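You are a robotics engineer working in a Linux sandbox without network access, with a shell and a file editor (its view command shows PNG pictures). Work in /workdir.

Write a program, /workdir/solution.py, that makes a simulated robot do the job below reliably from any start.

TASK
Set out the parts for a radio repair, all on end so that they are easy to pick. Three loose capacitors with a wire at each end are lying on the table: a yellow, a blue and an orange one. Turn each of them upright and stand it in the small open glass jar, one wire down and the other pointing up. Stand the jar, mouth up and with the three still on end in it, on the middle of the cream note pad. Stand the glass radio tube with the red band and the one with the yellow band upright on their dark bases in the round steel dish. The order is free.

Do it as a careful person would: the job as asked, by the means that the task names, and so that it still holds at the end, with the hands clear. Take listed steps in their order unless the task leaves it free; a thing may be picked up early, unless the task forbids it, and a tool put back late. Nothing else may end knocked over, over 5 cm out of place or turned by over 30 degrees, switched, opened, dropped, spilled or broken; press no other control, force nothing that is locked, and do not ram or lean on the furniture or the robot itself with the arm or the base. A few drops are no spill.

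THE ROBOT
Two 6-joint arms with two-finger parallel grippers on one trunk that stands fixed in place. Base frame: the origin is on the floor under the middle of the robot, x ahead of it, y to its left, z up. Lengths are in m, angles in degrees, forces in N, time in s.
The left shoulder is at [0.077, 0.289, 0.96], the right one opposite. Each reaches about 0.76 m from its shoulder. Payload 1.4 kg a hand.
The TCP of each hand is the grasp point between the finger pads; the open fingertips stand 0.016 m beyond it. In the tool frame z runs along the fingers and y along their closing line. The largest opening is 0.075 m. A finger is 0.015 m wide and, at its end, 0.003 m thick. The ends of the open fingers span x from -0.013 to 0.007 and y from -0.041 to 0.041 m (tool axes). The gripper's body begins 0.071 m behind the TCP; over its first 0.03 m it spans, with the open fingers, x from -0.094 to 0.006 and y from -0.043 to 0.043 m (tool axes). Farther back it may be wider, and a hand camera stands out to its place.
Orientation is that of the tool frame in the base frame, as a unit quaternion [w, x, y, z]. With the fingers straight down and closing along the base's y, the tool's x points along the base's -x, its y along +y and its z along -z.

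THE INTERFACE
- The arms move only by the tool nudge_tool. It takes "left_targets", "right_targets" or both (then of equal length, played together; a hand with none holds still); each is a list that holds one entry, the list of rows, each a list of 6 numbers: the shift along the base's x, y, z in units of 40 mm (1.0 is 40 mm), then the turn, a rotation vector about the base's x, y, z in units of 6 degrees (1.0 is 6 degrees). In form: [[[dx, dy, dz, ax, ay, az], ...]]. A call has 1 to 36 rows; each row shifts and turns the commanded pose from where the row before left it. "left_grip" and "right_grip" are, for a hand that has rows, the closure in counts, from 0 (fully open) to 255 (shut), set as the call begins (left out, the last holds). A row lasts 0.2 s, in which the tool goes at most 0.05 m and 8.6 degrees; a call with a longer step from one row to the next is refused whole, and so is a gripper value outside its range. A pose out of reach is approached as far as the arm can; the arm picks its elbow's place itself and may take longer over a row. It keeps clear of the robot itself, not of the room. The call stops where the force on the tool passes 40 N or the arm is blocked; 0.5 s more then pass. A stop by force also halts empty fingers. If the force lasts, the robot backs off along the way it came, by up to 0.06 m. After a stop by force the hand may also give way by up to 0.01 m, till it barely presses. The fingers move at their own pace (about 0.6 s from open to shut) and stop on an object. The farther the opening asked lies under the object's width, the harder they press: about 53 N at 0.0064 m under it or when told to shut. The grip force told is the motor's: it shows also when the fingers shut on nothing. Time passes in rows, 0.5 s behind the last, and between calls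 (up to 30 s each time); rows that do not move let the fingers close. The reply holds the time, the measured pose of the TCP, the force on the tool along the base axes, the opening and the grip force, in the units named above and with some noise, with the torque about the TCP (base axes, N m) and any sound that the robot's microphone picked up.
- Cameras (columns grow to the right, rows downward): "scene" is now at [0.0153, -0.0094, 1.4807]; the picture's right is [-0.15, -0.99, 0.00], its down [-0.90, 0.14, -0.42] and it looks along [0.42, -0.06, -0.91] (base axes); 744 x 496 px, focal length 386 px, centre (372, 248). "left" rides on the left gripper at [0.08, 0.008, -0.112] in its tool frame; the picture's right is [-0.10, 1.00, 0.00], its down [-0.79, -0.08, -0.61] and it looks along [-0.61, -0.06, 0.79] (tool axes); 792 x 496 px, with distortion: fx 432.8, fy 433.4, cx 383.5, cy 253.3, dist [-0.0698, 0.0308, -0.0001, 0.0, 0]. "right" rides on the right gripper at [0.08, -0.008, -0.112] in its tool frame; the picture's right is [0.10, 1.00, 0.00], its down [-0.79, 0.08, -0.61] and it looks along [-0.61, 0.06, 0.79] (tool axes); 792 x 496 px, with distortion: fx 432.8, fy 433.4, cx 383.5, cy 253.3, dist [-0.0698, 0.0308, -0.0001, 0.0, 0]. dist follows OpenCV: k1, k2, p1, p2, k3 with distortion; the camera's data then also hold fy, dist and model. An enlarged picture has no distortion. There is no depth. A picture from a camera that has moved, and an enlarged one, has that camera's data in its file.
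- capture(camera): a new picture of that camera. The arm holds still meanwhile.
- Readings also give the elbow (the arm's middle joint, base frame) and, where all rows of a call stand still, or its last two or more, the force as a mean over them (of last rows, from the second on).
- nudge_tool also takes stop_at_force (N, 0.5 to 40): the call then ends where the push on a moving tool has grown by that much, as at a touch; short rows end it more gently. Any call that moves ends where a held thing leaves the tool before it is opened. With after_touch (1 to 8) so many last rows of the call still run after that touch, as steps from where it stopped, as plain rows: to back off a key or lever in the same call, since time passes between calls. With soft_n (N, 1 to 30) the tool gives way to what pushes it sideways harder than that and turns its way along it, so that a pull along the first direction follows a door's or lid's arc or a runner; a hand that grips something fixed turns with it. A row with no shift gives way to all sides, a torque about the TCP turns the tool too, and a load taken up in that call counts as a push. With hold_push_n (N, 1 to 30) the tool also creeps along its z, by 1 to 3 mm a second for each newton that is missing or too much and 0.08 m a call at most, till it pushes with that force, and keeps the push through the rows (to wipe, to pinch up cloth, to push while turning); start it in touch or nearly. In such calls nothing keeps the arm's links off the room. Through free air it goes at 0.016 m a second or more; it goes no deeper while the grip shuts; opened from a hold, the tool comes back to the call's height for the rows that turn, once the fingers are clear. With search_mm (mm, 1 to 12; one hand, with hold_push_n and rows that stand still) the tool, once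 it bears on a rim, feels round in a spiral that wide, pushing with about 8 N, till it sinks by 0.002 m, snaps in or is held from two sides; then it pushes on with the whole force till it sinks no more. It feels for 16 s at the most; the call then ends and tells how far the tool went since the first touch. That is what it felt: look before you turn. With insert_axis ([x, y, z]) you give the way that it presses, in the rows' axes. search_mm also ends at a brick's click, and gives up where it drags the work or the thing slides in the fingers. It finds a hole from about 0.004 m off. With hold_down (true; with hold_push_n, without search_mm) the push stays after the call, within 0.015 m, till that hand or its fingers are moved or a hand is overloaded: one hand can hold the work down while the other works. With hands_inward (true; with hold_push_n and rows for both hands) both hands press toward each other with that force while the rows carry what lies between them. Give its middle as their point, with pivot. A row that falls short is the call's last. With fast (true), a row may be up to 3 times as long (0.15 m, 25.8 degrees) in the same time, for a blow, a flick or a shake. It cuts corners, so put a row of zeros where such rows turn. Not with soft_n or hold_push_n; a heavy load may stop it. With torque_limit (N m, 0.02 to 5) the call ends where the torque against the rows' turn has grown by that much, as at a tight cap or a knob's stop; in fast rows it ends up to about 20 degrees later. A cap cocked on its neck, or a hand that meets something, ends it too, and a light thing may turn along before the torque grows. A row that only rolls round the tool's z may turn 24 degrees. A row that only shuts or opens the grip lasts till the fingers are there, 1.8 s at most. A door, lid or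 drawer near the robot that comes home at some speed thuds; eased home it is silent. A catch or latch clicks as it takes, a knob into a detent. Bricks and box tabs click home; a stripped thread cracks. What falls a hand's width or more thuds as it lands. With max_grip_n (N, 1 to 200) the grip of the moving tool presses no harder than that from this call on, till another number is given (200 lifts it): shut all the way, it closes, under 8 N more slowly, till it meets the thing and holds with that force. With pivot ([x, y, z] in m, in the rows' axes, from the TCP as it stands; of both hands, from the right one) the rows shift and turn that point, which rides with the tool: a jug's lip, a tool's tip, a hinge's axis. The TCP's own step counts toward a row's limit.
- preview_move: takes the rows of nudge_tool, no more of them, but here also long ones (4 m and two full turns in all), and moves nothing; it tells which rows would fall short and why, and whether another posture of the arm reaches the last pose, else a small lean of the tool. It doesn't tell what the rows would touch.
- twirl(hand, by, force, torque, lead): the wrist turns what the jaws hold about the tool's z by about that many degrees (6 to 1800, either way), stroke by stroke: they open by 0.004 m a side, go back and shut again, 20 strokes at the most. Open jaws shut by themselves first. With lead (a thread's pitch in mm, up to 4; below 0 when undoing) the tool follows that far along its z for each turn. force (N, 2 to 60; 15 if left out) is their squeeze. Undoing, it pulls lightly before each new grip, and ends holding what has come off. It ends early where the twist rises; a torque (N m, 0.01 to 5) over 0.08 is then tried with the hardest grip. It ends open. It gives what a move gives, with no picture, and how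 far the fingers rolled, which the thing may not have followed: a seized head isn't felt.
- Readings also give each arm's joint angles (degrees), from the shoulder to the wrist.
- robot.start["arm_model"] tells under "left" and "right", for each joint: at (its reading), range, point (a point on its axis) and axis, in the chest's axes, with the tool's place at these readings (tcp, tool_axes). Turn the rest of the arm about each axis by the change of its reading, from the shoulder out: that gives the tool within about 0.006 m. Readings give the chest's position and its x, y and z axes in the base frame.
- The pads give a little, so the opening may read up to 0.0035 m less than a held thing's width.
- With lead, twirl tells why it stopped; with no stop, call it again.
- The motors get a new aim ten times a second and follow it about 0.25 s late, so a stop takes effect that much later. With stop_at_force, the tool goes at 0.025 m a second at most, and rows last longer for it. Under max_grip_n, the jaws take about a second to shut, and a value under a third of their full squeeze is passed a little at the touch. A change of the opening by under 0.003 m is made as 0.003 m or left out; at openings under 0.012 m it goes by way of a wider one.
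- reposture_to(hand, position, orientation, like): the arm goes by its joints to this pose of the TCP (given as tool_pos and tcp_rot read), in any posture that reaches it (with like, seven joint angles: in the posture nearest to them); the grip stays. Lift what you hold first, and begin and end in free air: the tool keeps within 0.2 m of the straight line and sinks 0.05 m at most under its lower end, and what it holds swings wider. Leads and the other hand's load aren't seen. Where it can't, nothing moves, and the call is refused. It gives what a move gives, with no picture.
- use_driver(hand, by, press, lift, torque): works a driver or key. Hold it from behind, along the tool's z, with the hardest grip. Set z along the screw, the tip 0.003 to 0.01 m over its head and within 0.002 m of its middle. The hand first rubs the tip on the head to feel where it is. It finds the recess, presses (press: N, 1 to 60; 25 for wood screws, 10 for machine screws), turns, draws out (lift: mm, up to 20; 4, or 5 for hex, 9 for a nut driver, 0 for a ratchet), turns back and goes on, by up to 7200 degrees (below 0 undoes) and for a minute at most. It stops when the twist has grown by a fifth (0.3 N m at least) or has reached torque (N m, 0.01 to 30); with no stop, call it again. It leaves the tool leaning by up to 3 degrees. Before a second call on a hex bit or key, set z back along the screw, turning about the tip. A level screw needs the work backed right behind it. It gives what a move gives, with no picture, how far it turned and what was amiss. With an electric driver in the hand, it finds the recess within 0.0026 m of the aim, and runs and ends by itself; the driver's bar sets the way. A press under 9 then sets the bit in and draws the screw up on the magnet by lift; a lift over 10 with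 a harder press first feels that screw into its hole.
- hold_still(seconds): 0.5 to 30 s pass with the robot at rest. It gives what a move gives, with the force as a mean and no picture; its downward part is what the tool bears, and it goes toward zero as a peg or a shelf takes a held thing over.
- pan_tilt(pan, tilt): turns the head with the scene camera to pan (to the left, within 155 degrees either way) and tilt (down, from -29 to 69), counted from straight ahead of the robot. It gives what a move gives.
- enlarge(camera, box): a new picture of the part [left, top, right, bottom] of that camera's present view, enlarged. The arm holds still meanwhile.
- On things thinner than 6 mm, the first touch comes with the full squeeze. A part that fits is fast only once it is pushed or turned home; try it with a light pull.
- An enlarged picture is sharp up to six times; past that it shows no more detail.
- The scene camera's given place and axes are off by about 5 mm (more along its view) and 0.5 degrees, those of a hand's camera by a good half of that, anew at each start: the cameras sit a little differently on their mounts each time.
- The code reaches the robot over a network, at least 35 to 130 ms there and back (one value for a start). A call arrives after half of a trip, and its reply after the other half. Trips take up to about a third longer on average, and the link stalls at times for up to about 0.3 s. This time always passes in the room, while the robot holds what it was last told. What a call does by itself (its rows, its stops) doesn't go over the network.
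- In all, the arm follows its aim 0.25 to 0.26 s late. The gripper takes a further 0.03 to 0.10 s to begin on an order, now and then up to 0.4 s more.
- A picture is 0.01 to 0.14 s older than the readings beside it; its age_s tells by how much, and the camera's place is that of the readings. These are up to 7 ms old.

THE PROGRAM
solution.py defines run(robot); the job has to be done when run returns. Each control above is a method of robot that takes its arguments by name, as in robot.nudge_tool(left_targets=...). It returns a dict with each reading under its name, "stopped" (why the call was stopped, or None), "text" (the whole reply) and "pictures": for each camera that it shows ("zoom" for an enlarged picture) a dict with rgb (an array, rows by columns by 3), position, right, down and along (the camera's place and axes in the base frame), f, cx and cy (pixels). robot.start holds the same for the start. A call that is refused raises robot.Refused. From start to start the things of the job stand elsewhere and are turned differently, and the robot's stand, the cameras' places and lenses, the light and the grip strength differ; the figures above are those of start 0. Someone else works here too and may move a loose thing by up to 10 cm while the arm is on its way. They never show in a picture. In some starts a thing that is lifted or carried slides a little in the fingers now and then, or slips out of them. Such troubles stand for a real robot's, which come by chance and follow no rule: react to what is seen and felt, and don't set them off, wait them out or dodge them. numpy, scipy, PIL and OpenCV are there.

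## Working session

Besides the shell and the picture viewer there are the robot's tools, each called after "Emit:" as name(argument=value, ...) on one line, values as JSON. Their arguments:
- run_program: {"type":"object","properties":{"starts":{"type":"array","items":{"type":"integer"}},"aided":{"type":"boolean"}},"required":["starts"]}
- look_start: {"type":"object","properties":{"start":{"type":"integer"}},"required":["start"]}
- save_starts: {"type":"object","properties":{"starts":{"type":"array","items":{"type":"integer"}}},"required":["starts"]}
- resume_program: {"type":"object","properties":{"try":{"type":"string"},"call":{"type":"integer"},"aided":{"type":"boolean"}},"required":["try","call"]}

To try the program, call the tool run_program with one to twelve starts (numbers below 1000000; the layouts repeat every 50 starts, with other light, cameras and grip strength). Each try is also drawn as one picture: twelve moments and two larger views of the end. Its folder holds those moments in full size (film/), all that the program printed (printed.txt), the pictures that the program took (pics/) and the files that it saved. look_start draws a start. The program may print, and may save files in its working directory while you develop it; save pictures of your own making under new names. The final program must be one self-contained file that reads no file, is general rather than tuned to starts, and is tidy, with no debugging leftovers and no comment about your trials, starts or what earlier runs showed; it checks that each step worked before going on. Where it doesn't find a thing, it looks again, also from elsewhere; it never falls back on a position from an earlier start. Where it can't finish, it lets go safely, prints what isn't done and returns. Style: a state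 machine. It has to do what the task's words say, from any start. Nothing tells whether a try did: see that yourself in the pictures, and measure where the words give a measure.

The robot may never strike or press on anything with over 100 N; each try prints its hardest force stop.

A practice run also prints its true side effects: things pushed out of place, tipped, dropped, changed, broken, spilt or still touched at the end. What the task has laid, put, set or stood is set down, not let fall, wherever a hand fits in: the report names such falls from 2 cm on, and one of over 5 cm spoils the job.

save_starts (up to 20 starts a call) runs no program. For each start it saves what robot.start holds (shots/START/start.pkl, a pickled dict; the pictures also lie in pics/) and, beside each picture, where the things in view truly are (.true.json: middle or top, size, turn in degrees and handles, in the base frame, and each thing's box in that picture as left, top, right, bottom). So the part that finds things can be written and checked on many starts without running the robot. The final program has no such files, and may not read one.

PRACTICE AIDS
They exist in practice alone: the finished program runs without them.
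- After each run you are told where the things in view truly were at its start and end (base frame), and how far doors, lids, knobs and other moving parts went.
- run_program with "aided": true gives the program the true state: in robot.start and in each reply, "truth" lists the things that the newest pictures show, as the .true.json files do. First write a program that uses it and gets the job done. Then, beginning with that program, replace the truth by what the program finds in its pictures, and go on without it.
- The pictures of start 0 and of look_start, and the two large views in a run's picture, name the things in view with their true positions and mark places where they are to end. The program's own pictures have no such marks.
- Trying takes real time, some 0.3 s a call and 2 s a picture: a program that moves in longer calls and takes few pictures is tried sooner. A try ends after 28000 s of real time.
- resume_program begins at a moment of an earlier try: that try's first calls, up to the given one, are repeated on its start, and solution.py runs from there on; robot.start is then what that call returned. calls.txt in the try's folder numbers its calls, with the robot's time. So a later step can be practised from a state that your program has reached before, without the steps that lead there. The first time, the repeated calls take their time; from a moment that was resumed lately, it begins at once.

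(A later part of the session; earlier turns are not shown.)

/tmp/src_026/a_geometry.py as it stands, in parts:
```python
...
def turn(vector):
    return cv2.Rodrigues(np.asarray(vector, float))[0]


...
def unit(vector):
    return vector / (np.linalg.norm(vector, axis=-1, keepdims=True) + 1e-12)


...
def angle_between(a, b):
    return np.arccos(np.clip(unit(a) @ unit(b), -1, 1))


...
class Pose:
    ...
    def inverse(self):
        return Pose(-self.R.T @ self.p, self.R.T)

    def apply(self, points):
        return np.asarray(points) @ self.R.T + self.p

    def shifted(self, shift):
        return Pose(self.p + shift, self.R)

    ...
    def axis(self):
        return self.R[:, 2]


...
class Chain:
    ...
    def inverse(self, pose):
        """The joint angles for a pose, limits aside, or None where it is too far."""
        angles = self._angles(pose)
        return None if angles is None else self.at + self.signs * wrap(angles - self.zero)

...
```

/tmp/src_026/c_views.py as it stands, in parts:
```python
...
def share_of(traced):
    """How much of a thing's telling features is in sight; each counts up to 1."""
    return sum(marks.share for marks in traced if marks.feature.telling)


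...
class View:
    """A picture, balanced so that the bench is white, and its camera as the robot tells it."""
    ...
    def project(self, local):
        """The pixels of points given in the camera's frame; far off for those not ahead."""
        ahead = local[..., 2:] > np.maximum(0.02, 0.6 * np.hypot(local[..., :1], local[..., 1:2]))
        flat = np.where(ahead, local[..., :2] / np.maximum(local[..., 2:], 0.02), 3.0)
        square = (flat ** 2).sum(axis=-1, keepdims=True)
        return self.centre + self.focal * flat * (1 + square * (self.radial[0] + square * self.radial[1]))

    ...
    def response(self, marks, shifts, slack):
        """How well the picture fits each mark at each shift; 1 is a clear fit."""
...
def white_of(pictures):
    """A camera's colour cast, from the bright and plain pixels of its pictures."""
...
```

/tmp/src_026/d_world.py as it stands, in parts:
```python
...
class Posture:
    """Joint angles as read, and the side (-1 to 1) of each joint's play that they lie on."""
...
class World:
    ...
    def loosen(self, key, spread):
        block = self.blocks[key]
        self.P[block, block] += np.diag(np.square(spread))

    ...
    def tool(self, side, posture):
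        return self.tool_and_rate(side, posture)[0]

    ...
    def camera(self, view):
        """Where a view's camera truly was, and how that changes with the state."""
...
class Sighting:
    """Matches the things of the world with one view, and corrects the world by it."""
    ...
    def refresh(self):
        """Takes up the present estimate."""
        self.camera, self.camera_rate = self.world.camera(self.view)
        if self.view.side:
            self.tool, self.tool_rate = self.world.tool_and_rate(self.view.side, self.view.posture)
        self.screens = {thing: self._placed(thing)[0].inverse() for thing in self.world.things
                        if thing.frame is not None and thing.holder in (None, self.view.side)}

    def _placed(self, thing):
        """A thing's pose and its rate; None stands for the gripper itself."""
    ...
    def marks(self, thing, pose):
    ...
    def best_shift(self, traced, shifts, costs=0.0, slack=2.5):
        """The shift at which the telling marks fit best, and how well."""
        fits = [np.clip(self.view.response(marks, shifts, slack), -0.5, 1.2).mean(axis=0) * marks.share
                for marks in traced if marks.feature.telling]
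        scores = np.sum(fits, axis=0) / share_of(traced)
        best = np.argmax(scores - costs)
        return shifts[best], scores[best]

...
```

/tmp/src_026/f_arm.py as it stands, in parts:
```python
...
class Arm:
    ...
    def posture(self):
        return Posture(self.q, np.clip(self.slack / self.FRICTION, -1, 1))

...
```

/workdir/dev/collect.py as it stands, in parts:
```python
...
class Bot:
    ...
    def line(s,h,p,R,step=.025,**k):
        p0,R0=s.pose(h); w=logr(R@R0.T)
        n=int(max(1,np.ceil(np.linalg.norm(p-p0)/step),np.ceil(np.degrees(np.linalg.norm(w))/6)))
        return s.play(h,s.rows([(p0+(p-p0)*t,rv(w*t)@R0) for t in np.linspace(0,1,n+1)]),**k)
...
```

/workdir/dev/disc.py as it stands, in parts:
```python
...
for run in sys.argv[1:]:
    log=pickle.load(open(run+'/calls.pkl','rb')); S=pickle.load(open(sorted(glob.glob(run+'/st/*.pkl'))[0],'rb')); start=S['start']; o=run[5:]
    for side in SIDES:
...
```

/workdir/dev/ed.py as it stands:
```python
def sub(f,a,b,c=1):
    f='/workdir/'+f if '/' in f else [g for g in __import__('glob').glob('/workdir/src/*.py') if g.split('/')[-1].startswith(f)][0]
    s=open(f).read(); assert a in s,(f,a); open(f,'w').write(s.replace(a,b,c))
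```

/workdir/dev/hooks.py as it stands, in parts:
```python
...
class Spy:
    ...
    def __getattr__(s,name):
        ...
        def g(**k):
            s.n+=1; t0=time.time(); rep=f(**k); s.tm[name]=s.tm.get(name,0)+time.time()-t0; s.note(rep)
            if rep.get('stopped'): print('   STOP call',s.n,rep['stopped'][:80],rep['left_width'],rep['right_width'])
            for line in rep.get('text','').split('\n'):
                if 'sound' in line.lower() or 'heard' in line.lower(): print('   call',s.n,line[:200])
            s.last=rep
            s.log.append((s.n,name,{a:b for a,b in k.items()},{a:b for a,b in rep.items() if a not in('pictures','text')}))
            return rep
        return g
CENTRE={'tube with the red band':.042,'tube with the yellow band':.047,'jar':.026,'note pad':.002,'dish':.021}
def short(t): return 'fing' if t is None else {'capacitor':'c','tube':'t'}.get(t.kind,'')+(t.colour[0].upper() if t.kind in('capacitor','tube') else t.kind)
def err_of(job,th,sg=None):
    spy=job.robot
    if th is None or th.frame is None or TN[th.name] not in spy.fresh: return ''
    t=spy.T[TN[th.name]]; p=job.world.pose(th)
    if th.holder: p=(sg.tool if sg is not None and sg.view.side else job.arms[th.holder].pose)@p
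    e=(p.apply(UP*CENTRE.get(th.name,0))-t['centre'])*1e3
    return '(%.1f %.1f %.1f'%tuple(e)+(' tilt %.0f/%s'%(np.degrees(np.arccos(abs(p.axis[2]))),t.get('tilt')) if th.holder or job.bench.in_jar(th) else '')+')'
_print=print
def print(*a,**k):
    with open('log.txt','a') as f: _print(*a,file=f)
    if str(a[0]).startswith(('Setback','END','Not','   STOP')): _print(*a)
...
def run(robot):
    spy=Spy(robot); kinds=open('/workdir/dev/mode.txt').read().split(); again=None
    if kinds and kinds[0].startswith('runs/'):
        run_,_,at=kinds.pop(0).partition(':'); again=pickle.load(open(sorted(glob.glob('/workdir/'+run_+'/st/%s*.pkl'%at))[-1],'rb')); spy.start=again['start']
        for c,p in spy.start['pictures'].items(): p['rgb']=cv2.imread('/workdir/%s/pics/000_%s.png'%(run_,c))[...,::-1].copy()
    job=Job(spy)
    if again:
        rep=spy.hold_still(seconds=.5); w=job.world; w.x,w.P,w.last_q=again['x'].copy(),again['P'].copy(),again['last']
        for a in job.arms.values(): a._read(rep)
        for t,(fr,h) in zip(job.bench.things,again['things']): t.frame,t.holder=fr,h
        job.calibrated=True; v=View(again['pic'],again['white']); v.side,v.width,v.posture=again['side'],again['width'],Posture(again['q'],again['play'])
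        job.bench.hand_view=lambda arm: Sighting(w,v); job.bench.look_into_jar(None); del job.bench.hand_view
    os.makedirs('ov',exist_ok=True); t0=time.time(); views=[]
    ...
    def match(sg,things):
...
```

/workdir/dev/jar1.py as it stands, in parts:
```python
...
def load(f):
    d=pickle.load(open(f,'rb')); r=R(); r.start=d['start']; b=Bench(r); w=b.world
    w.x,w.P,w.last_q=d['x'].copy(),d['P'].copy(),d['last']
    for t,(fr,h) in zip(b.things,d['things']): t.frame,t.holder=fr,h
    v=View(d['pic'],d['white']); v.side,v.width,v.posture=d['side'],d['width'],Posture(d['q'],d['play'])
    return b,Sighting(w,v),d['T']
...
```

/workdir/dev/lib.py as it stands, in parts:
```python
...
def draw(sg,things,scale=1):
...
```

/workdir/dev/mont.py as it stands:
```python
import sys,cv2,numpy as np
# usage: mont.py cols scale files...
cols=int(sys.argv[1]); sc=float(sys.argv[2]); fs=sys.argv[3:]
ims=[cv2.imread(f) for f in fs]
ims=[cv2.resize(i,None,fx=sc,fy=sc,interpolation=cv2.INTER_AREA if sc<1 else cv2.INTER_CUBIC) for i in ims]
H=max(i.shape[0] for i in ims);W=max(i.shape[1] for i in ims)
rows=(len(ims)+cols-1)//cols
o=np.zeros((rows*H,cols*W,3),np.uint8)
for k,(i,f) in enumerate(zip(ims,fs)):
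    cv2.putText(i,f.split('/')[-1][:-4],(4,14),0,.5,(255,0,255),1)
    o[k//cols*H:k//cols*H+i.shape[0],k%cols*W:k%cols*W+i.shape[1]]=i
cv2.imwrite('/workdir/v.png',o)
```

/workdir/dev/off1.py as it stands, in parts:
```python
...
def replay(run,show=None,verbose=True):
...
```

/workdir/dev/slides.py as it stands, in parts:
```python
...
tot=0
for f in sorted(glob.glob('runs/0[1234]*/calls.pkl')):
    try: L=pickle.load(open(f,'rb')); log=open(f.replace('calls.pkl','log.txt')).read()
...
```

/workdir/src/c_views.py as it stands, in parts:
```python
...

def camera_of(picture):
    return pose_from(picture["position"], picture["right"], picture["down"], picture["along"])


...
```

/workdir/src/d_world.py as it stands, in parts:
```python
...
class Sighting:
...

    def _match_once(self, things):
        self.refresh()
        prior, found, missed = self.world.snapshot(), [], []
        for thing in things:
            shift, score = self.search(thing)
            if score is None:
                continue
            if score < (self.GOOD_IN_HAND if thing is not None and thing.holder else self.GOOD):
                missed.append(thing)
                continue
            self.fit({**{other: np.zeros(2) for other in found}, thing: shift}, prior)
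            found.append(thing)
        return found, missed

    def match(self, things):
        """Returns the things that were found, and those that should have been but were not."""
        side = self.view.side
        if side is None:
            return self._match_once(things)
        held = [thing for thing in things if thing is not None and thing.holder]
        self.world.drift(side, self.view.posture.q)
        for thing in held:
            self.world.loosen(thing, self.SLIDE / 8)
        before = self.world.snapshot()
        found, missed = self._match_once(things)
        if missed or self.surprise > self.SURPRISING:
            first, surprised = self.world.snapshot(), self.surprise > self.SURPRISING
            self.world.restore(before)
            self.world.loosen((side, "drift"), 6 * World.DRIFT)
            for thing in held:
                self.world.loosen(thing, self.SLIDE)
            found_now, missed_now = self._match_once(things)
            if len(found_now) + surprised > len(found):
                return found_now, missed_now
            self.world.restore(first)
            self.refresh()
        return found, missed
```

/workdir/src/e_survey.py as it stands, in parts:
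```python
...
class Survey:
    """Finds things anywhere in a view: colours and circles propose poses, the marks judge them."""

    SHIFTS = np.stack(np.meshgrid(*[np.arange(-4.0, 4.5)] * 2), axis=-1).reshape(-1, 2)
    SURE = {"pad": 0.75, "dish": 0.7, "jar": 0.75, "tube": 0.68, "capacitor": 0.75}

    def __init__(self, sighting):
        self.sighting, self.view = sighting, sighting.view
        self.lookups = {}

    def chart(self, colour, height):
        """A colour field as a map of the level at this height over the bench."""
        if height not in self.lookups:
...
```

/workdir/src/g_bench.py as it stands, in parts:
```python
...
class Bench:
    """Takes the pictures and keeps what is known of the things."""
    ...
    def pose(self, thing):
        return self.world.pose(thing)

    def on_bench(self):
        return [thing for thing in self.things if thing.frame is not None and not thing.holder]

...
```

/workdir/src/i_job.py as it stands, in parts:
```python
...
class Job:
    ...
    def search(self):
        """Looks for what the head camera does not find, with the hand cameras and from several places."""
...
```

```bash
cd /workdir && cat > dev/replay.py <<'E'
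# usage: replay.py srcdir run  -> /tmp/held/<run>_<call>.pkl : the state before each look
import glob,pickle,sys,json,os
src,run_=sys.argv[1:3]
for f in sorted(glob.glob(src+'/*.py')): exec(compile(open(f).read(),f,'exec'))
D='/workdir/runs/'+run_
L=pickle.load(open(D+'/calls.pkl','rb'))
start=pickle.load(open(sorted(glob.glob(D+'/st/*.pkl'))[0],'rb'))['start']
def pic(f):
    p=json.load(open(f[:-3]+'json')); p['rgb']=cv2.imread(f)[...,::-1].copy(); return p
for c,p in start['pictures'].items(): p['rgb']=cv2.imread(D+'/pics/000_%s.png'%c)[...,::-1].copy()
files=[f for f in sorted(glob.glob(D+'/pics/*.png')) if '/000_' not in f]
class End(BaseException): pass
class Fake:
    Refused=KeyboardInterrupt; n=0
    def __getattr__(s,name):
        def g(**k):
            if s.n>=len(L) or L[s.n][1]!=name: print(run_,'diverged at',s.n,name); raise End
            r=dict(L[s.n][3]); s.n+=1
            if name in('capture','enlarge'):
                s.file=files.pop(0); r['pictures']={s.file.split('_')[-1][:-4]:pic(s.file)}; s.truth=r.get('truth')
            return r
        return g
R=Fake(); R.start=start
job=Job(R); os.makedirs('/tmp/held',exist_ok=True)
ohv=Bench.hand_view
def hv(b,arm,wanted=()):
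    sg=ohv(b,arm,wanted); v=sg.view; fr=sys._getframe(1); st=[]
    while fr: st.append(fr.f_code.co_name); fr=fr.f_back
    pickle.dump(dict(x=b.world.x,P=b.world.P,last=dict(b.world.last_q),things=[(t.frame,t.holder) for t in b.things],file=R.file,white=white_of(b.samples[arm.side]),side=v.side,width=v.width,q=v.posture.q,play=v.posture.play,truth=R.truth,wanted=[b.things.index(t) for t in wanted],stack=st[:4],run=run_,n=R.n),open('/tmp/held/%s_%03d.pkl'%(run_,R.n),'wb'))
    return sg
Bench.hand_view=hv
try: job.run()
except End: pass
print(run_,'calls',R.n,len(L))
E
nproc; export OMP_NUM_THREADS=1 OPENBLAS_NUM_THREADS=1; ls -d runs/036_* runs/038_* | xargs -n1 basename | xargs -P 8 -n1 python3 dev/replay.py keep/src_036 2>&1 | grep -v Setback; ls /tmp/held | wc -l
```

```text
2
036_start129 calls 225 225
036_start120 calls 223 223
036_start115 calls 228 228
036_start111 calls 253 253
036_start118 calls 226 226
036_start102 calls 230 230
036_start126 calls 267 267
036_start124 calls 225 225
038_start106 calls 224 224
038_start63 calls 236 236
038_start113 calls 266 266
038_start178 calls 243 243
038_start176 calls 293 293
038_start129 calls 324 324
1010
```

```bash
cd /workdir && cat > dev/held.py <<'E'
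exec(open('/workdir/dev/lib.py').read())
import json,os,functools
@functools.cache
def bench_of(run_):
    D='/workdir/runs/'+run_
    start=pickle.load(open(sorted(glob.glob(D+'/st/*.pkl'))[0],'rb'))['start']
    class R: pass
    R.start=start; return Bench(R)
def load(f):
    S=pickle.load(open(f,'rb')); b=bench_of(S['run']); w=b.world; w.x,w.P,w.last_q=S['x'].copy(),S['P'].copy(),dict(S['last'])
    for t,(fr,h) in zip(b.things,S['things']): t.frame,t.holder=fr,h
    p=json.load(open(S['file'][:-3]+'json')); p['rgb']=cv2.imread(S['file'])[...,::-1].copy()
    v=View(p,S['white']); v.side,v.width,v.posture=S['side'],S['width'],Posture(S['q'],S['play'])
    S['held']=next((t for t in b.things if t.holder==v.side),None)
    return S,b,Sighting(w,v,tuple(b.things[i] for i in S['wanted']))
def held_files():
    o=[]
    for f in sorted(glob.glob('/tmp/held/*.pkl')):
        S=pickle.load(open(f,'rb'))
        if any(h==S['side'] for _,h in S['things']) and S['stack'][0]=='look': o.append(f)
    return o
E
cat > /tmp/s1.py <<'E'
exec(open('/workdir/dev/held.py').read())
import collections
A=collections.defaultdict(list)
for f in held_files():
    S,b,sg=load(f); th=S['held']; b.world.loosen(th,Sighting.SLIDE/8)
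    sh,sc=sg.search(th); tr=sg.marks(th,sg._placed(th)[0])
    A[short:=th.kind+th.colour+' '+S['stack'][2]].append((-1 if sc is None else sc,share_of(tr),f[10:-4]))
for k,v in sorted(A.items()):
    s=np.array([x[0] for x in v]); print(k,len(v),'score pct',np.percentile(s,[0,10,50,100]).round(2).tolist(),'share',np.percentile([x[1] for x in v],[0,50]).round(2).tolist(),[(round(float(x[0]),2),x[2]) for x in sorted(v) if x[0]<.6][:7])
E
OMP_NUM_THREADS=1 python3 /tmp/s1.py
```

```text
capacitorblue carry 18 score pct [0.63, 0.67, 0.78, 0.85] share [0.37, 0.45] []
capacitorblue grip 15 score pct [0.82, 0.84, 0.86, 0.95] share [0.37, 0.45] []
capacitorblue insert 52 score pct [0.58, 0.63, 0.74, 1.04] share [0.37, 0.45] [(0.58, '038_start178_173'), (0.58, '038_start178_175'), (0.59, '036_start118_177'), (0.6, '038_start178_168')]
capacitororange carry 16 score pct [0.77, 0.8, 0.85, 0.96] share [0.43, 0.47] []
capacitororange grip 15 score pct [0.88, 0.89, 0.98, 1.16] share [0.43, 0.47] []
capacitororange insert 43 score pct [0.83, 0.89, 0.96, 1.02] share [0.43, 0.48] []
capacitororange set_down 1 score pct [0.87, 0.87, 0.87, 0.87] share [0.46, 0.46] []
capacitoryellow carry 16 score pct [0.71, 0.75, 0.92, 1.08] share [0.29, 0.38] []
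capacitoryellow grip 14 score pct [0.83, 0.92, 1.11, 1.19] share [0.33, 0.38] []
capacitoryellow insert 46 score pct [0.64, 0.71, 0.94, 1.08] share [0.32, 0.38] []
jarolive carry 14 score pct [0.66, 0.72, 0.89, 1.01] share [0.62, 1.0] []
jarolive grip 14 score pct [0.56, 0.63, 0.88, 1.0] share [0.69, 1.0] [(0.56, '036_start129_095')]
jarolive set_down 14 score pct [0.62, 0.69, 0.82, 1.09] share [0.6, 1.0] []
tubered carry 20 score pct [0.02, 0.05, 0.89, 1.03] share [1.12, 2.2] [(0.02, '038_start129_052'), (0.03, '038_start129_064'), (0.05, '038_start129_134'), (0.05, '038_start129_058'), (0.1, '038_start129_070')]
tubered grip 16 score pct [0.03, 0.39, 0.88, 1.05] share [1.15, 2.19] [(0.03, '038_start129_127'), (0.08, '038_start129_046')]
tubered set_down 16 score pct [0.4, 0.74, 0.81, 1.03] share [1.12, 2.23] [(0.4, '038_start129_074')]
tubeyellow carry 14 score pct [0.65, 0.66, 0.72, 0.81] share [1.1, 1.62] []
tubeyellow grip 14 score pct [0.9, 0.91, 0.95, 0.99] share [1.1, 1.52] []
tubeyellow set_down 14 score pct [0.81, 0.86, 0.93, 1.01] share [1.1, 1.62] []
```

```bash
cd /workdir && python3 dev/mont.py 3 0.54 runs/038_start129/ov/{120,127,134,142,145,149}_right.jpg
```

```text
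(no output)
```

View /workdir/v.png

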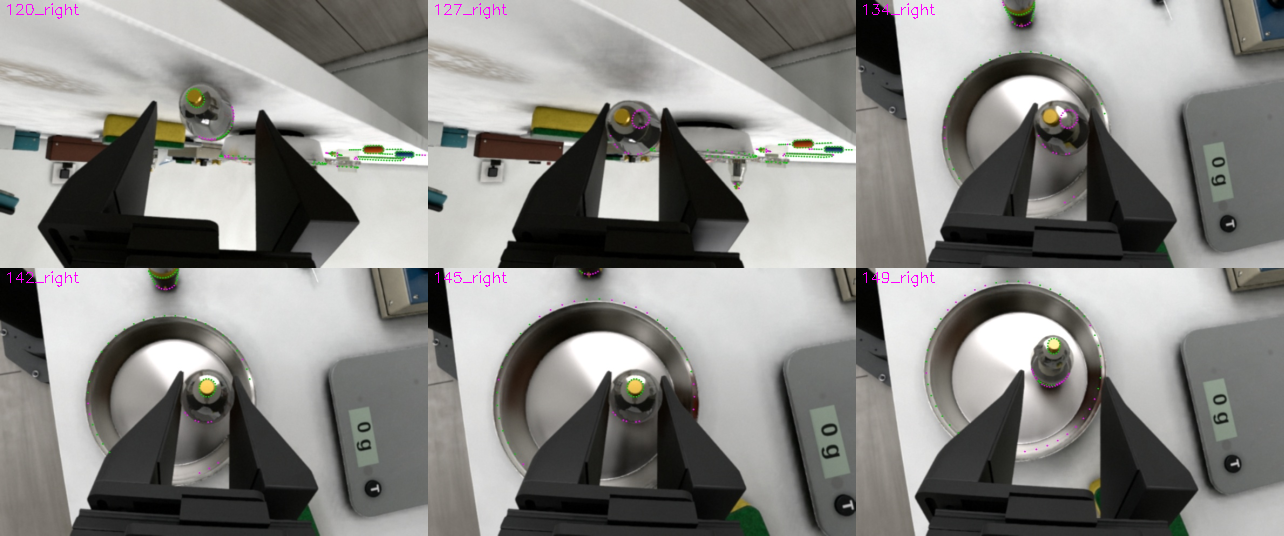

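```bash
cd /workdir && python3 - <<'E'
exec(open('/workdir/dev/ed.py').read())
sub('d','''    def _match_once(self, things):
''','''    def follow_slide(self, thing):
        """Finds a held thing anew that has slid far between the fingers, or swung about their closing line."""
        def fit(held):
            traced = [replace(marks, feature=replace(marks.feature, telling=True))
                      for marks in self.marks(thing, self.tool @ held)]
            return self.best_shift(traced, pixel_grid(10, 2))[1] if share_of(traced) > 0.25 else 0.0

        if (self.search(thing)[1] or 0.0) > self.GOOD:
            return
        held, down = self.world.pose(thing), unit(self.tool.R[2] * [-1, 0, -1])
        poses = [Pose(np.zeros(3), turn([0, swing * DEG, 0])) @ held.shifted(down * slide * MM)
                 for slide in range(0, 31, 3) for swing in range(-35, 36, 5)]
        best = max(poses, key=fit)
        if fit(best) > max(self.GOOD, fit(held) + 0.2):
            self.world.put(thing, best, self.SLIDE / 2, holder=thing.holder)

    def _match_once(self, things):
''')
sub('d','''            self.world.loosen(thing, self.SLIDE / 8)
''','''            self.world.loosen(thing, self.SLIDE / 8)
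            self.follow_slide(thing)
''')
sub('c','''def camera_of(picture):
''','''def pixel_grid(reach, step):
    steps = np.arange(-reach, reach + step / 2, step)
    return np.stack(np.meshgrid(steps, steps), axis=-1).reshape(-1, 2)


def camera_of(picture):
''')
sub('e','''    SHIFTS = np.stack(np.meshgrid(*[np.arange(-4.0, 4.5)] * 2), axis=-1).reshape(-1, 2)
''','''    SHIFTS = pixel_grid(4, 1)
''')
E
cat > /tmp/s2.py <<'E'
exec(open('/workdir/dev/held.py').read())
import collections
CENTRE={'tube with the red band':.042,'tube with the yellow band':.047,'jar':.026}
def look(b,sg,th): return sg.match(b.on_bench()+[th])
part=int(sys.argv[1])
if part==0:
  for n in (46,52,58,64,70,74,127,134):
    S,b,sg=load('/tmp/held/038_start129_%03d.pkl'%n); th=S['held']; t0=time.time(); f,m=look(b,sg,th)
    T=[t for t in S['truth'] if t['name']==TN[th.name]][0]; p=sg.tool@b.pose(th)
    print(n,th in f,(p.apply(UP*.042)-T['centre'])*1e3,'tilt %.0f/%s'%(np.arccos(p.axis[2])/DEG,T['tilt']),'%.1fs'%(time.time()-t0))
rng=np.random.default_rng(part); A=collections.defaultdict(list)
fs=[f for f in held_files() if '038_start129' not in f][part::5]
for f in fs:
    S,b,sg=load(f); th=S['held']; look(b,sg,th); ref=b.pose(th)
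    S,b,sg=load(f); down=unit(sg.tool.R[2]*[-1,0,-1]); piv=ref.apply(UP*GRIP_AT[th.kind])
    slide=rng.uniform(0,26 if th.kind!='capacitor' else 12)*MM*rng.choice([0,1,1]); swing=rng.uniform(-25,25)*DEG*(rng.choice([0,1]) if slide else 1)
    wrong=(Pose(piv,turn([0,swing,0]))@ref.shifted(-piv)).shifted(-down*slide)
    b.world.put(th,wrong,Sighting.SLIDE/6,holder=th.holder); sg.refresh(); fo,mi=look(b,sg,th); got=b.pose(th)
    foot=UP*(-WIRE_END if th.kind=='capacitor' else 0)
    A[th.kind].append((th in fo,np.linalg.norm(got.apply(foot)-ref.apply(foot))*1e3,angle_between(got.axis,ref.axis)/DEG,np.linalg.norm(wrong.apply(foot)-ref.apply(foot))*1e3,slide*1e3,swing/DEG,f[10:-4]))
for k,v in A.items():
    e=np.array([x[:4] for x in v],float); ok=e[:,0]>0
    print(k,len(v),'found',ok.sum(),'foot err pct',np.percentile(e[ok,1],[50,75,90,100]),'ang',np.percentile(e[ok,2],[50,75,90,100]),'before',np.percentile(e[:,3],[50,90]))
    for x in v:
        if not x[0] or x[1]>6: print('    ',x[0],*['%.0f'%y for y in x[1:6]],x[6])
E
export OMP_NUM_THREADS=1; python3 /tmp/s2.py 0 > /tmp/o0 & python3 /tmp/s2.py 1 > /tmp/o1; wait; cat /tmp/o0 /tmp/o1
```

```text
46 True [-0.3  1.7  0.9] tilt 0/2 0.4s
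52 True [-1.8 -0.1  3.3] tilt 1/1 0.4s
58 True [-1.5 -0.5  3.4] tilt 1/1 0.4s
64 True [-0.9 -0.8  2.7] tilt 1/1 0.4s
70 True [-2.  -4.1  4.5] tilt 1/1 0.4s
74 True [-6.8  0.6 10.6] tilt 5/8 0.4s
127 False [-3.6 -5.7  4.3] tilt 88/90 0.7s
134 False [-0.3 -3.3  2.1] tilt 1/12 0.4s
tube 16 found 16 foot err pct [ 1.2  1.9  3.4 16.2] ang [ 1.6  3.2  4.8 19.5] before [16.1 24.2]
     True 16 20 16 0 20 038_start176_051
capacitor 44 found 44 foot err pct [10.9 18.6 22.4 24.9] ang [ 8.8 17.7 21.6 23.5] before [12.1 22.3]
     True 13 11 13 7 11 036_start102_125
     True 19 15 21 11 16 036_start102_163
     True 22 23 23 0 -23 036_start102_209
     True 18 19 18 0 -19 036_start111_131
     True 9 5 10 8 6 036_start111_168
     True 24 23 25 5 24 036_start111_207
     True 12 9 14 8 9 036_start111_243
     True 13 13 14 0 14 036_start118_127
     True 22 21 22 3 -22 036_start118_164
     True 7 0 7 7 0 036_start120_130
     True 7 6 7 2 -7 036_start120_167
     True 21 21 21 1 21 036_start120_204
     True 12 12 13 0 13 036_start124_133
     True 12 11 13 5 12 036_start124_213
     True 23 24 23 0 24 036_start126_136
     True 25 20 11 11 0 036_start126_173
     True 21 22 22 3 21 036_start126_257
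     True 6 8 11 11 0 036_start129_124
     True 11 3 12 12 3 038_start106_125
     True 18 17 19 0 19 038_start106_166
     True 10 10 10 0 -11 038_start106_204
     True 16 16 16 5 16 038_start113_164
     True 11 1 12 12 -0 038_start113_212
     True 19 17 20 7 17 038_start113_249
     True 7 6 7 0 -7 038_start176_144
     True 7 7 7 0 8 038_start176_183
     True 22 21 22 3 22 038_start176_206
     True 21 22 21 0 -22 038_start176_235
     True 7 7 8 0 -8 038_start178_132
     True 14 14 15 0 16 038_start178_205
     True 23 22 24 8 21 038_start178_231
     True 7 4 8 7 4 038_start63_177
jar 8 found 8 foot err pct [0.5 1.4 1.8 2. ] ang [0.4 1.  1.3 1.5] before [ 6.8 21. ]
tube 15 found 15 foot err pct [ 1.3  2.5 10.8 14.6] ang [ 2.3  5.4 13.7 17.1] before [14.4 20.5]
     True 13 17 13 2 -17 036_start126_074
     True 15 17 14 0 18 036_start129_046
     True 7 9 7 0 -9 038_start113_084
jar 9 found 9 foot err pct [0.8 1.9 2.2 2.3] ang [0.6 1.1 1.4 1.7] before [13.3 16.3]
capacitor 44 found 44 foot err pct [ 6.4 12.8 16.4 21.7] ang [ 3.3 11.5 14.9 19.9] before [ 7.3 17. ]
     True 12 11 12 0 13 036_start102_166
     True 7 8 8 0 -9 036_start102_212
     True 10 6 11 9 6 036_start115_139
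     True 8 7 7 1 7 036_start115_208
     True 19 14 18 9 -15 036_start118_170
     True 17 15 19 9 17 036_start120_136
     True 7 7 7 0 7 036_start120_172
     True 21 17 20 10 -17 036_start120_211
     True 22 20 23 11 19 036_start124_135
     True 14 13 13 0 13 036_start124_179
     True 15 15 16 0 17 036_start124_215
     True 18 15 17 7 -15 036_start129_127
     True 13 12 13 0 13 036_start129_204
     True 13 12 13 7 11 038_start106_130
     True 7 7 6 0 -7 038_start106_169
     True 14 12 16 9 13 038_start113_171
     True 10 1 11 11 0 038_start113_217
     True 16 15 15 1 -16 038_start176_214
     True 8 6 8 5 6 038_start176_276
     True 14 5 15 12 -7 038_start178_137
     True 7 1 8 8 -0 038_start178_173
     True 10 10 10 0 -11 038_start178_233
```

```bash
cd /workdir && python3 - <<'E'
import glob,re
for f in sorted(glob.glob('runs/0[23]*/log.txt')):
    st=None
    if 'test lets go' in open(f).read(): continue
    for l in open(f):
        m=re.match(r'(\d+) t=\d+ (\w+)',l)
        if m: st=m.group(2); continue
        m=re.search(r' c[OBY]\(\S+ \S+ \S+ tilt (\d+)/(\d+)\)',l)
        if m and 'look' in l and st in('take','carry'):
            e=abs(int(m.group(1))-abs(90-int(m.group(2))))
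            if e>5: print(f[5:18],st,l.strip()[:110])
E
cat > /tmp/s3.py <<'E'
exec(open('/workdir/dev/held.py').read())
rows=[];ims=[]
for f in held_files():
    S,b,sg=load(f); th=S['held']
    if th.kind!='capacitor' or '038_start129' in f: continue
    sg.match(b.on_bench()+[th]); ref=b.pose(th); piv=ref.apply(UP*GRIP_AT[th.kind]); o=[]
    for sw in range(-30,31,5):
        P=sg.tool@Pose(piv,turn([0,sw*DEG,0]))@ref.shifted(-piv); tr=sg.marks(th,P)
        w=[np.clip(sg.view.response(m,pixel_grid(2,1),1.5),-.5,1.2).mean(axis=0).max() for m in tr if not m.feature.telling and m.points[0,2]>0]
        o.append(w[0] if w else np.nan)
    rows.append(o)
    if len(rows)%14==1:
        im=draw(sg,[th],3); c=sg.view.project((sg.camera.inverse()@sg.tool).apply(piv))*3; x,y=c.astype(int)
        ims.append(im[max(y-170,0):y+130,x-100:x+100])
np.set_printoptions(precision=2); print(np.nanpercentile(rows,[5,25,50,75,95],axis=0))
cv2.imwrite('v.png',np.vstack([np.hstack(ims[:6]),np.hstack(ims[6:12])]))
E
OMP_NUM_THREADS=1 python3 /tmp/s3.py
```

```text
026_start51/l carry 121 look l found cB,jar,pad,cO cO(6.5 4.1 -1.9 tilt 7/89) jar(7.4 3.0 -0.1)
026_start51/l carry 122 look l found cB,jar,pad cO(6.5 4.2 -1.8 tilt 7/89) jar(7.2 3.2 -0.2)
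026_start51/l carry 122 look l found cB,jar,pad cO(6.5 4.2 -1.8 tilt 7/89) jar(7.2 3.1 -0.2)
031_start114/ take 128 look l found cY,cO cO(4.7 8.7 1.5 tilt 88/10) pad(1.7 11.5 0.3)
031_start114/ take 207 look l found cY cY(3.6 13.0 0.1 tilt 88/19) jar(1.0 12.4 -0.1)
031_start115/ carry 127 look l found cB,cY,jar,pad,cO cO(1.9 -2.1 -0.3 tilt 7/89) jar(2.4 -2.5 -0.1)
031_start115/ carry 128 look l found cB,cY,jar,pad cO(1.9 -2.1 -0.3 tilt 7/89) jar(2.3 -2.2 -0.1)
031_start115/ carry 128 look l found cB,cY,jar,pad cO(1.9 -2.1 -0.3 tilt 7/89) jar(2.3 -2.2 -0.1)
031_start119/ carry 159 look l found cO,cY,jar,pad,cB cB(-11.8 -3.3 2.2 tilt 7/90) jar(-12.0 -2.0 -0.2)
031_start119/ carry 160 look l found cO,cY,jar,pad cB(-11.8 -3.3 2.1 tilt 7/90) jar(-12.1 -2.1 -0.2)
031_start119/ carry 160 look l found cO,cY,jar,pad cB(-11.8 -3.2 2.1 tilt 7/90) jar(-12.1 -2.1 -0.2)
031_start120/ take 125 look l found cO cO(3.2 4.6 1.9 tilt 90/7) pad(0.4 7.7 0.2)
033_start54/l take 14 look l found cB,cO,jar cB(0.9 10.8 -7.6 tilt 12/89)
035_start124/ take 152 look l found cO,jar,pad cO(2.8 4.7 4.8 tilt 15/122) jar(4.9 7.6 -1.0)
035_start124/ take 156 look l found cB,jar,pad,cO cO(7.5 4.1 7.1 tilt 14/120) jar(6.7 10.2 -0.0)
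035_start124/ carry 158 look l found jar,pad,cO cO(7.7 4.8 7.1 tilt 7/113) jar(6.6 10.1 0.0)
035_start124/ carry 159 look l found jar,pad cO(7.5 4.6 7.1 tilt 7/113) jar(5.2 8.6 0.0)
035_start124/ carry 159 look l found jar,pad cO(7.4 4.5 7.1 tilt 7/113) jar(5.0 8.4 0.0)
035_start125/ carry 157 look l found jar,pad,cO cO(-0.6 14.3 -2.8 tilt 7/91) jar(-1.2 13.3 -0.2)
035_start125/ carry 158 look l found jar,pad cO(-0.6 14.4 -2.9 tilt 7/91) jar(-1.0 13.5 -0.2)
035_start125/ carry 158 look l found jar,pad cO(-0.6 14.5 -2.9 tilt 7/91) jar(-1.0 13.5 -0.2)
035_start125/ take 189 look l found cO,jar cO(-0.4 13.0 1.1 tilt 10/91) jar(-0.1 12.8 -0.3)
035_start125/ take 193 look l found cB,cY,jar,pad,cO cO(0.8 12.2 -0.1 tilt 11/90) jar(-1.0 12.7 -0.3)
035_start126/ carry 268 look l found cB,cO,jar,pad,cY cY(2.2 -3.4 4.0 tilt 7/91) jar(2.4 -3.4 -0.6)
035_start126/ carry 269 look l found cB,cO,jar,pad cY(2.2 -3.4 3.9 tilt 7/91) jar(2.4 -3.5 -0.7)
035_start126/ carry 269 look l found cB,cO,jar,pad cY(2.2 -3.3 3.9 tilt 7/91) jar(2.4 -3.5 -0.7)
035_start127/ carry 124 look l found jar,pad,cO cO(-6.4 4.6 5.2 tilt 7/91) jar(-7.1 6.5 -0.2)
035_start127/ carry 125 look l found jar,pad cO(-6.5 4.6 5.1 tilt 7/91) jar(-7.2 6.5 -0.2)
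035_start127/ carry 125 look l found jar,pad cO(-6.5 4.7 5.1 tilt 7/91) jar(-7.3 6.5 -0.2)
035_start129/ take 122 look l found cY,tY,cO cO(3.2 1.1 0.7 tilt 89/8) pad(3.8 3.0 0.0)
036_start115/ carry 173 look l found cO,cY,jar,pad,cB cB(2.9 -3.3 -1.0 tilt 7/90) jar(2.2 -3.0 -0.3)
036_start115/ carry 174 look l found cO,cY,pad cB(3.0 -3.3 -1.1 tilt 7/90) jar(2.2 -3.0 -0.3)
036_start115/ carry 174 look l found cO,cY,pad cB(3.0 -3.3 -1.1 tilt 7/90) jar(2.2 -3.0 -0.3)
036_start129/ take 124 look l found cY,tY,cO cO(0.8 1.6 0.1 tilt 90/10) pad(3.8 3.2 0.2)
038_start106/ take 200 look l found cY cY(3.2 -8.0 -0.2 tilt 89/12) jar(4.1 -5.9 -0.4)
038_start129/ take 220 look l found cY,tY,cO cO(-0.3 1.0 0.9 tilt 89/9) pad(2.4 1.7 -0.1)
038_start129/ take 301 look l found tR,tY,dish,cY cY(0.7 1.0 -0.8 tilt 89/8) jar(1.9 1.2 -0.4)
038_start176/ carry 183 look l found cO,cY,jar,pad,cB cB(-3.2 -8.2 0.4 tilt 7/91) jar(-3.8 -7.3 -0.1)
038_start176/ carry 184 look l found cO,cY,jar,pad cB(-3.2 -8.2 0.3 tilt 7/91) jar(-3.6 -7.4 -0.1)
038_start176/ carry 184 look l found cO,cY,jar,pad cB(-3.1 -8.2 0.2 tilt 7/91) jar(-3.6 -7.4 -0.1)
038_start176/ carry 203 look l found cO,cY,jar,pad,cB cB(-3.2 -8.6 0.0 tilt 7/91) jar(-3.5 -7.6 -0.2)
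038_start176/ carry 204 look l found cO,cY,jar,pad cB(-3.2 -8.5 0.0 tilt 7/91) jar(-3.3 -7.7 -0.2)
038_start176/ carry 204 look l found cO,cY,jar,pad cB(-3.2 -8.5 0.0 tilt 7/91) jar(-3.3 -7.7 -0.2)
038_start176/ carry 235 look l found cO,cY,jar,pad,cB cB(-3.7 -8.0 0.8 tilt 7/91) jar(-3.4 -7.8 -0.2)
038_start176/ carry 236 look l found cO,cY,jar,pad cB(-3.6 -8.0 0.8 tilt 7/91) jar(-3.4 -7.8 -0.2)
038_start176/ carry 236 look l found cO,cY,jar,pad cB(-3.6 -8.0 0.8 tilt 7/91) jar(-3.4 -7.8 -0.2)
[[ 0.14  0.17  0.24  0.32  0.44  0.59  0.72  0.59  0.18  0.04 -0.02  0.02  0.02]
 [ 0.21  0.28  0.35  0.47  0.68  0.86  0.94  0.83  0.52  0.2   0.08  0.06  0.06]
 [ 0.31  0.37  0.47  0.62  0.79  0.97  1.1   1.01  0.77  0.41  0.15  0.1   0.15]
 [ 0.39  0.48  0.57  0.7   0.84  1.04  1.17  1.14  1.    0.65  0.23  0.15  0.21]
 [ 0.57  0.62  0.73  0.83  0.94  1.09  1.2   1.2   1.16  0.85  0.38  0.28  0.45]]
```

View /workdir/v.png

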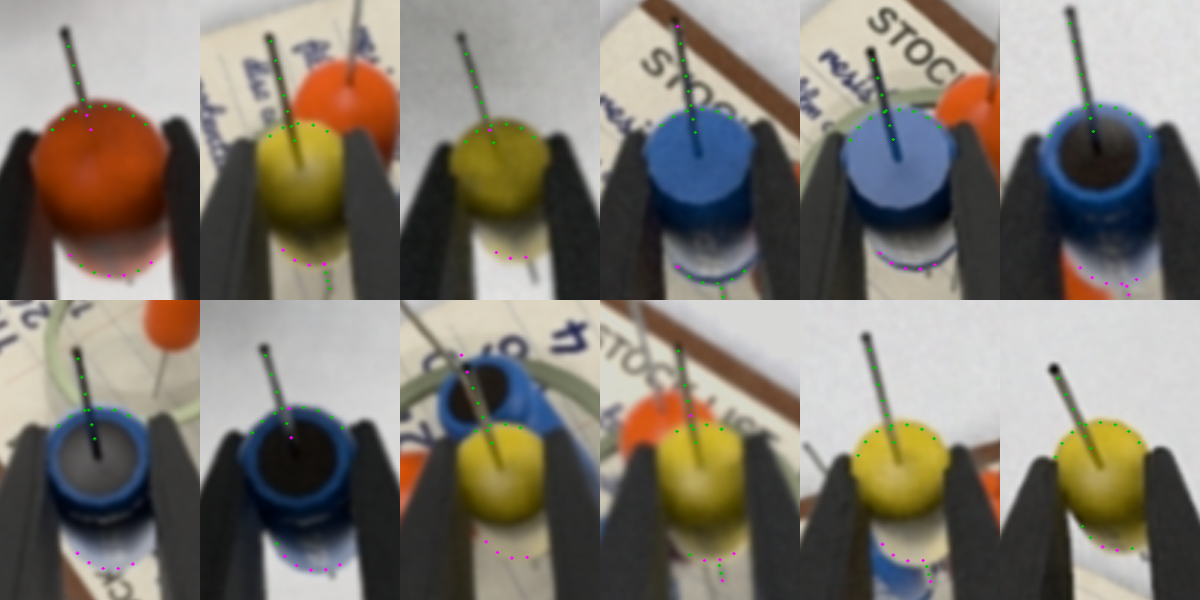

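```bash
cd /workdir && python3 - <<'E'
exec(open('/workdir/dev/ed.py').read())
sub('d','''            return self.best_shift(traced, pixel_grid(10, 2))[1] if share_of(traced) > 0.25 else 0.0

        if (self.search(thing)[1] or 0.0) > self.GOOD:
            return
        held, down = self.world.pose(thing), unit(self.tool.R[2] * [-1, 0, -1])
        poses = [Pose(np.zeros(3), turn([0, swing * DEG, 0])) @ held.shifted(down * slide * MM)
                 for slide in range(0, 31, 3) for swing in range(-35, 36, 5)]
        best = max(poses, key=fit)
        if fit(best) > max(self.GOOD, fit(held) + 0.2):
''','''            return self.best_shift(traced, pixel_grid(8, 2), slack=2)[1] if share_of(traced) > 0.25 else 0.0

        held, down = self.world.pose(thing), unit(self.tool.R[2] * [-1, 0, -1])
        least = max(self.GOOD, fit(held) + 0.15)
        if least > 0.9:
            return
        pivot = held.apply(UP * GRIP_AT[thing.kind])
        swung = [Pose(pivot, turn([0, swing * DEG, 0])) @ held.shifted(-pivot) for swing in range(-35, 36, 5)]
        slid = [(slide, pose.shifted(down * slide * MM)) for pose in swung for slide in range(0, 31, 3)]
        score, best = max(((fit(pose) - 0.004 * slide, pose) for slide, pose in slid), key=lambda pair: pair[0])
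        if score > least:
''')
E
cat > /tmp/s4.py <<'E'
exec(open('/workdir/dev/held.py').read())
fs=Sighting.follow_slide; n=0; tt=[]
for f in held_files():
    if '038_start129' in f: continue
    Sighting.follow_slide=lambda s,t: None
    S,b,sg=load(f); th=S['held']; sg.match(b.on_bench()+[th]); ref=b.pose(th)
    Sighting.follow_slide=fs
    S,b,sg=load(f); t0=time.time(); fo,mi=sg.match(b.on_bench()+[th]); got=b.pose(th); n+=1; tt.append(time.time()-t0)
    foot=UP*(-WIRE_END if th.kind=='capacitor' else 0); e=np.linalg.norm(got.apply(foot)-ref.apply(foot))*1e3
    if e>.01: print(f[10:-4],th.name,S['stack'][2],th in fo,'%.1f mm %.0f deg'%(e,angle_between(got.axis,ref.axis)/DEG))
print(n,np.percentile(tt,[50,75,90,100]))
E
sed -i "s/if not x\[0\] or x\[1\]>6/if not x[0] or x[1]>12/" /tmp/s2.py
export OMP_NUM_THREADS=1; python3 /tmp/s2.py 0 > /tmp/o0 & python3 /tmp/s4.py > /tmp/o1; wait; cat /tmp/o0 /tmp/o1
```

```text
46 True [0.2 1.6 1.3] tilt 6/2 0.4s
52 True [-1.8 -0.1  3.3] tilt 1/1 0.3s
58 True [-1.5 -0.5  3.4] tilt 1/1 0.3s
64 True [-0.9 -0.8  2.7] tilt 1/1 0.4s
70 True [-2.9 -3.2  5.4] tilt 2/1 0.3s
74 True [-8.5  2.3 12.9] tilt 9/8 0.3s
127 False [-3.6 -5.7  4.3] tilt 88/90 0.7s
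134 False [-0.3 -3.3  2.1] tilt 1/12 0.4s
tube 16 found 16 foot err pct [1.  1.9 2.  2.4] ang [1.6 2.4 4.2 4.8] before [16.1 24.2]
capacitor 44 found 44 foot err pct [ 4.5  6.9  9.4 14.4] ang [ 1.4  4.9  7.9 14. ] before [12.1 22.3]
     True 12 11 13 5 12 036_start124_213
     True 14 14 15 0 16 038_start178_205
jar 8 found 8 foot err pct [0.5 0.7 0.9 1.3] ang [0.2 0.3 0.5 0.9] before [ 6.8 21. ]
036_start102_095 jar grip True 1.8 mm 5 deg
036_start102_097 jar carry True 1.9 mm 5 deg
036_start102_101 jar set_down True 2.2 mm 5 deg
036_start111_241 yellow capacitor insert True 7.6 mm 7 deg
036_start111_243 yellow capacitor insert True 10.8 mm 10 deg
036_start115_181 blue capacitor insert True 12.5 mm 11 deg
036_start115_216 yellow capacitor insert True 10.9 mm 11 deg
036_start115_218 yellow capacitor insert True 12.5 mm 10 deg
036_start118_096 jar grip True 1.9 mm 1 deg
036_start120_164 blue capacitor carry True 20.4 mm 19 deg
036_start120_211 yellow capacitor insert True 11.0 mm 8 deg
036_start120_213 yellow capacitor insert True 10.9 mm 8 deg
036_start124_215 yellow capacitor insert True 5.3 mm 4 deg
036_start129_095 jar grip True 3.0 mm 0 deg
036_start129_204 yellow capacitor carry True 10.5 mm 9 deg
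036_start129_207 yellow capacitor insert True 2.9 mm 3 deg
036_start129_215 yellow capacitor insert True 13.4 mm 13 deg
038_start113_256 yellow capacitor insert True 4.1 mm 3 deg
038_start176_283 yellow capacitor insert True 12.3 mm 10 deg
038_start178_173 blue capacitor insert True 18.3 mm 17 deg
038_start63_164 blue capacitor carry True 10.8 mm 10 deg
038_start63_226 yellow capacitor insert True 6.4 mm 6 deg
338 [0.1 0.2 0.3 0.6]
```

```bash
cd /workdir && cat > /tmp/s5.py <<'E'
exec(open('/workdir/dev/held.py').read())
def scores(sg,b,thing):
    def fit(held):
        traced = [replace(marks, feature=replace(marks.feature, telling=True)) for marks in sg.marks(thing, sg.tool @ held)]
        return sg.best_shift(traced, pixel_grid(8, 2), slack=2)[1] if share_of(traced) > 0.25 else 0.0
    held, down = b.pose(thing), unit(sg.tool.R[2] * [-1, 0, -1]); now=fit(held)
    if now>.75: return now,now
    pivot = held.apply(UP * GRIP_AT[thing.kind])
    swung = [Pose(pivot, turn([0, swing * DEG, 0])) @ held.shifted(-pivot) for swing in range(-35, 36, 5)]
    return now,max(fit(pose.shifted(down * slide * MM))-.004*slide for pose in swung for slide in range(0, 31, 3))
mode=sys.argv[1]; rng=np.random.default_rng(0); out=[]
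for k,f in enumerate(held_files()):
    if '038_start129' in f or mode=='bad' and k%2: continue
    S,b,sg=load(f); th=S['held']; sw=sl=0
    if mode=='bad':
        ref=b.pose(th); down=unit(sg.tool.R[2]*[-1,0,-1]); piv=ref.apply(UP*GRIP_AT[th.kind])
        if rng.random()<.5: sw=rng.uniform(14,30)*rng.choice([-1,1])
        else: sl=rng.uniform(9,13 if th.kind=='capacitor' else 26)
        b.world.put(th,(Pose(piv,turn([0,sw*DEG,0]))@ref.shifted(-piv)).shifted(-down*sl*MM),Sighting.SLIDE/6,holder=th.holder); sg.refresh()
    out.append((th.kind,sw,sl,*scores(sg,b,th)))
pickle.dump(out,open('/tmp/%s.pkl'%mode,'wb'))
E
export OMP_NUM_THREADS=1; python3 /tmp/s5.py good & python3 /tmp/s5.py bad; wait; python3 - <<'E'
import pickle,numpy as np
G,B=[pickle.load(open('/tmp/%s.pkl'%m,'rb')) for m in('good','bad')]
for k in('capacitor','tube','jar'):
    g=np.array([x[3:] for x in G if x[0]==k]); print(k,len(g),'now pct',np.percentile(g[:,0],[0,2,10,50]).round(2))
    for nm,sel in(('swing',1),('slide',2)):
        b=np.array([x[3:] for x in B if x[0]==k and x[sel]])
        print('  ',nm,len(b),' '.join('m%.2f: fp %d tp %d |'%(m,(g[:,1]-g[:,0]>m).sum(),(b[:,1]-b[:,0]>m).sum()) for m in(.15,.2,.25,.3,.35,.4)))
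E
```

```text
capacitor 221 now pct [0.46 0.57 0.72 0.96]
   swing 58 m0.15: fp 17 tp 54 | m0.20: fp 12 tp 53 | m0.25: fp 10 tp 53 | m0.30: fp 8 tp 53 | m0.35: fp 4 tp 50 | m0.40: fp 0 tp 49 |
   slide 51 m0.15: fp 17 tp 34 | m0.20: fp 12 tp 34 | m0.25: fp 10 tp 31 | m0.30: fp 8 tp 22 | m0.35: fp 4 tp 16 | m0.40: fp 0 tp 12 |
tube 78 now pct [0.59 0.6  0.66 0.8 ]
   swing 13 m0.15: fp 0 tp 12 | m0.20: fp 0 tp 10 | m0.25: fp 0 tp 8 | m0.30: fp 0 tp 8 | m0.35: fp 0 tp 6 | m0.40: fp 0 tp 4 |
   slide 26 m0.15: fp 0 tp 26 | m0.20: fp 0 tp 26 | m0.25: fp 0 tp 26 | m0.30: fp 0 tp 26 | m0.35: fp 0 tp 26 | m0.40: fp 0 tp 24 |
jar 39 now pct [0.61 0.62 0.7  0.86]
   swing 6 m0.15: fp 5 tp 6 | m0.20: fp 5 tp 6 | m0.25: fp 3 tp 6 | m0.30: fp 2 tp 6 | m0.35: fp 0 tp 6 | m0.40: fp 0 tp 6 |
   slide 15 m0.15: fp 5 tp 15 | m0.20: fp 5 tp 15 | m0.25: fp 3 tp 15 | m0.30: fp 2 tp 15 | m0.35: fp 0 tp 15 | m0.40: fp 0 tp 15 |
```

```bash
cd /workdir && cat > /tmp/s6.py <<'E'
exec(open('/workdir/dev/held.py').read())
fs=Sighting.follow_slide; rows=[[],[]]
for n in '036_start120_164 038_start178_173 036_start129_215 036_start115_181 038_start63_164 036_start129_204'.split():
    for k,fn in enumerate((lambda s,t:None,fs)):
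        Sighting.follow_slide=fn
        S,b,sg=load('/tmp/held/%s.pkl'%n); th=S['held']
        if k==0: piv=b.pose(th).apply(UP*.0095); x,y=(sg.view.project((sg.camera.inverse()@sg.tool).apply(piv))*3).astype(int)
        sg.match(b.on_bench()+[th]); im=draw(sg,[th],3); rows[k].append(im[max(y-170,0):y+130,x-100:x+100])
        T=[t for t in S['truth'] if t['name']==TN[th.name]][0]; print(n,k,'tilt %.0f'%(np.arccos((sg.tool@b.pose(th)).axis[2])/DEG),T['tilt'],T['yaw'])
cv2.imwrite('v.png',np.vstack([np.hstack(r) for r in rows]))
E
python3 /tmp/s6.py
```

```text
036_start120_164 0 tilt 6 92 -4.0
036_start120_164 1 tilt 21 92 -4.0
038_start178_173 0 tilt 6 96 -48.0
038_start178_173 1 tilt 23 96 -48.0
036_start129_215 0 tilt 6 95 156.0
036_start129_215 1 tilt 17 95 156.0
036_start115_181 0 tilt 7 90 32.0
036_start115_181 1 tilt 12 90 32.0
038_start63_164 0 tilt 6 97 -41.0
038_start63_164 1 tilt 16 97 -41.0
036_start129_204 0 tilt 6 95 152.0
036_start129_204 1 tilt 14 95 152.0
```

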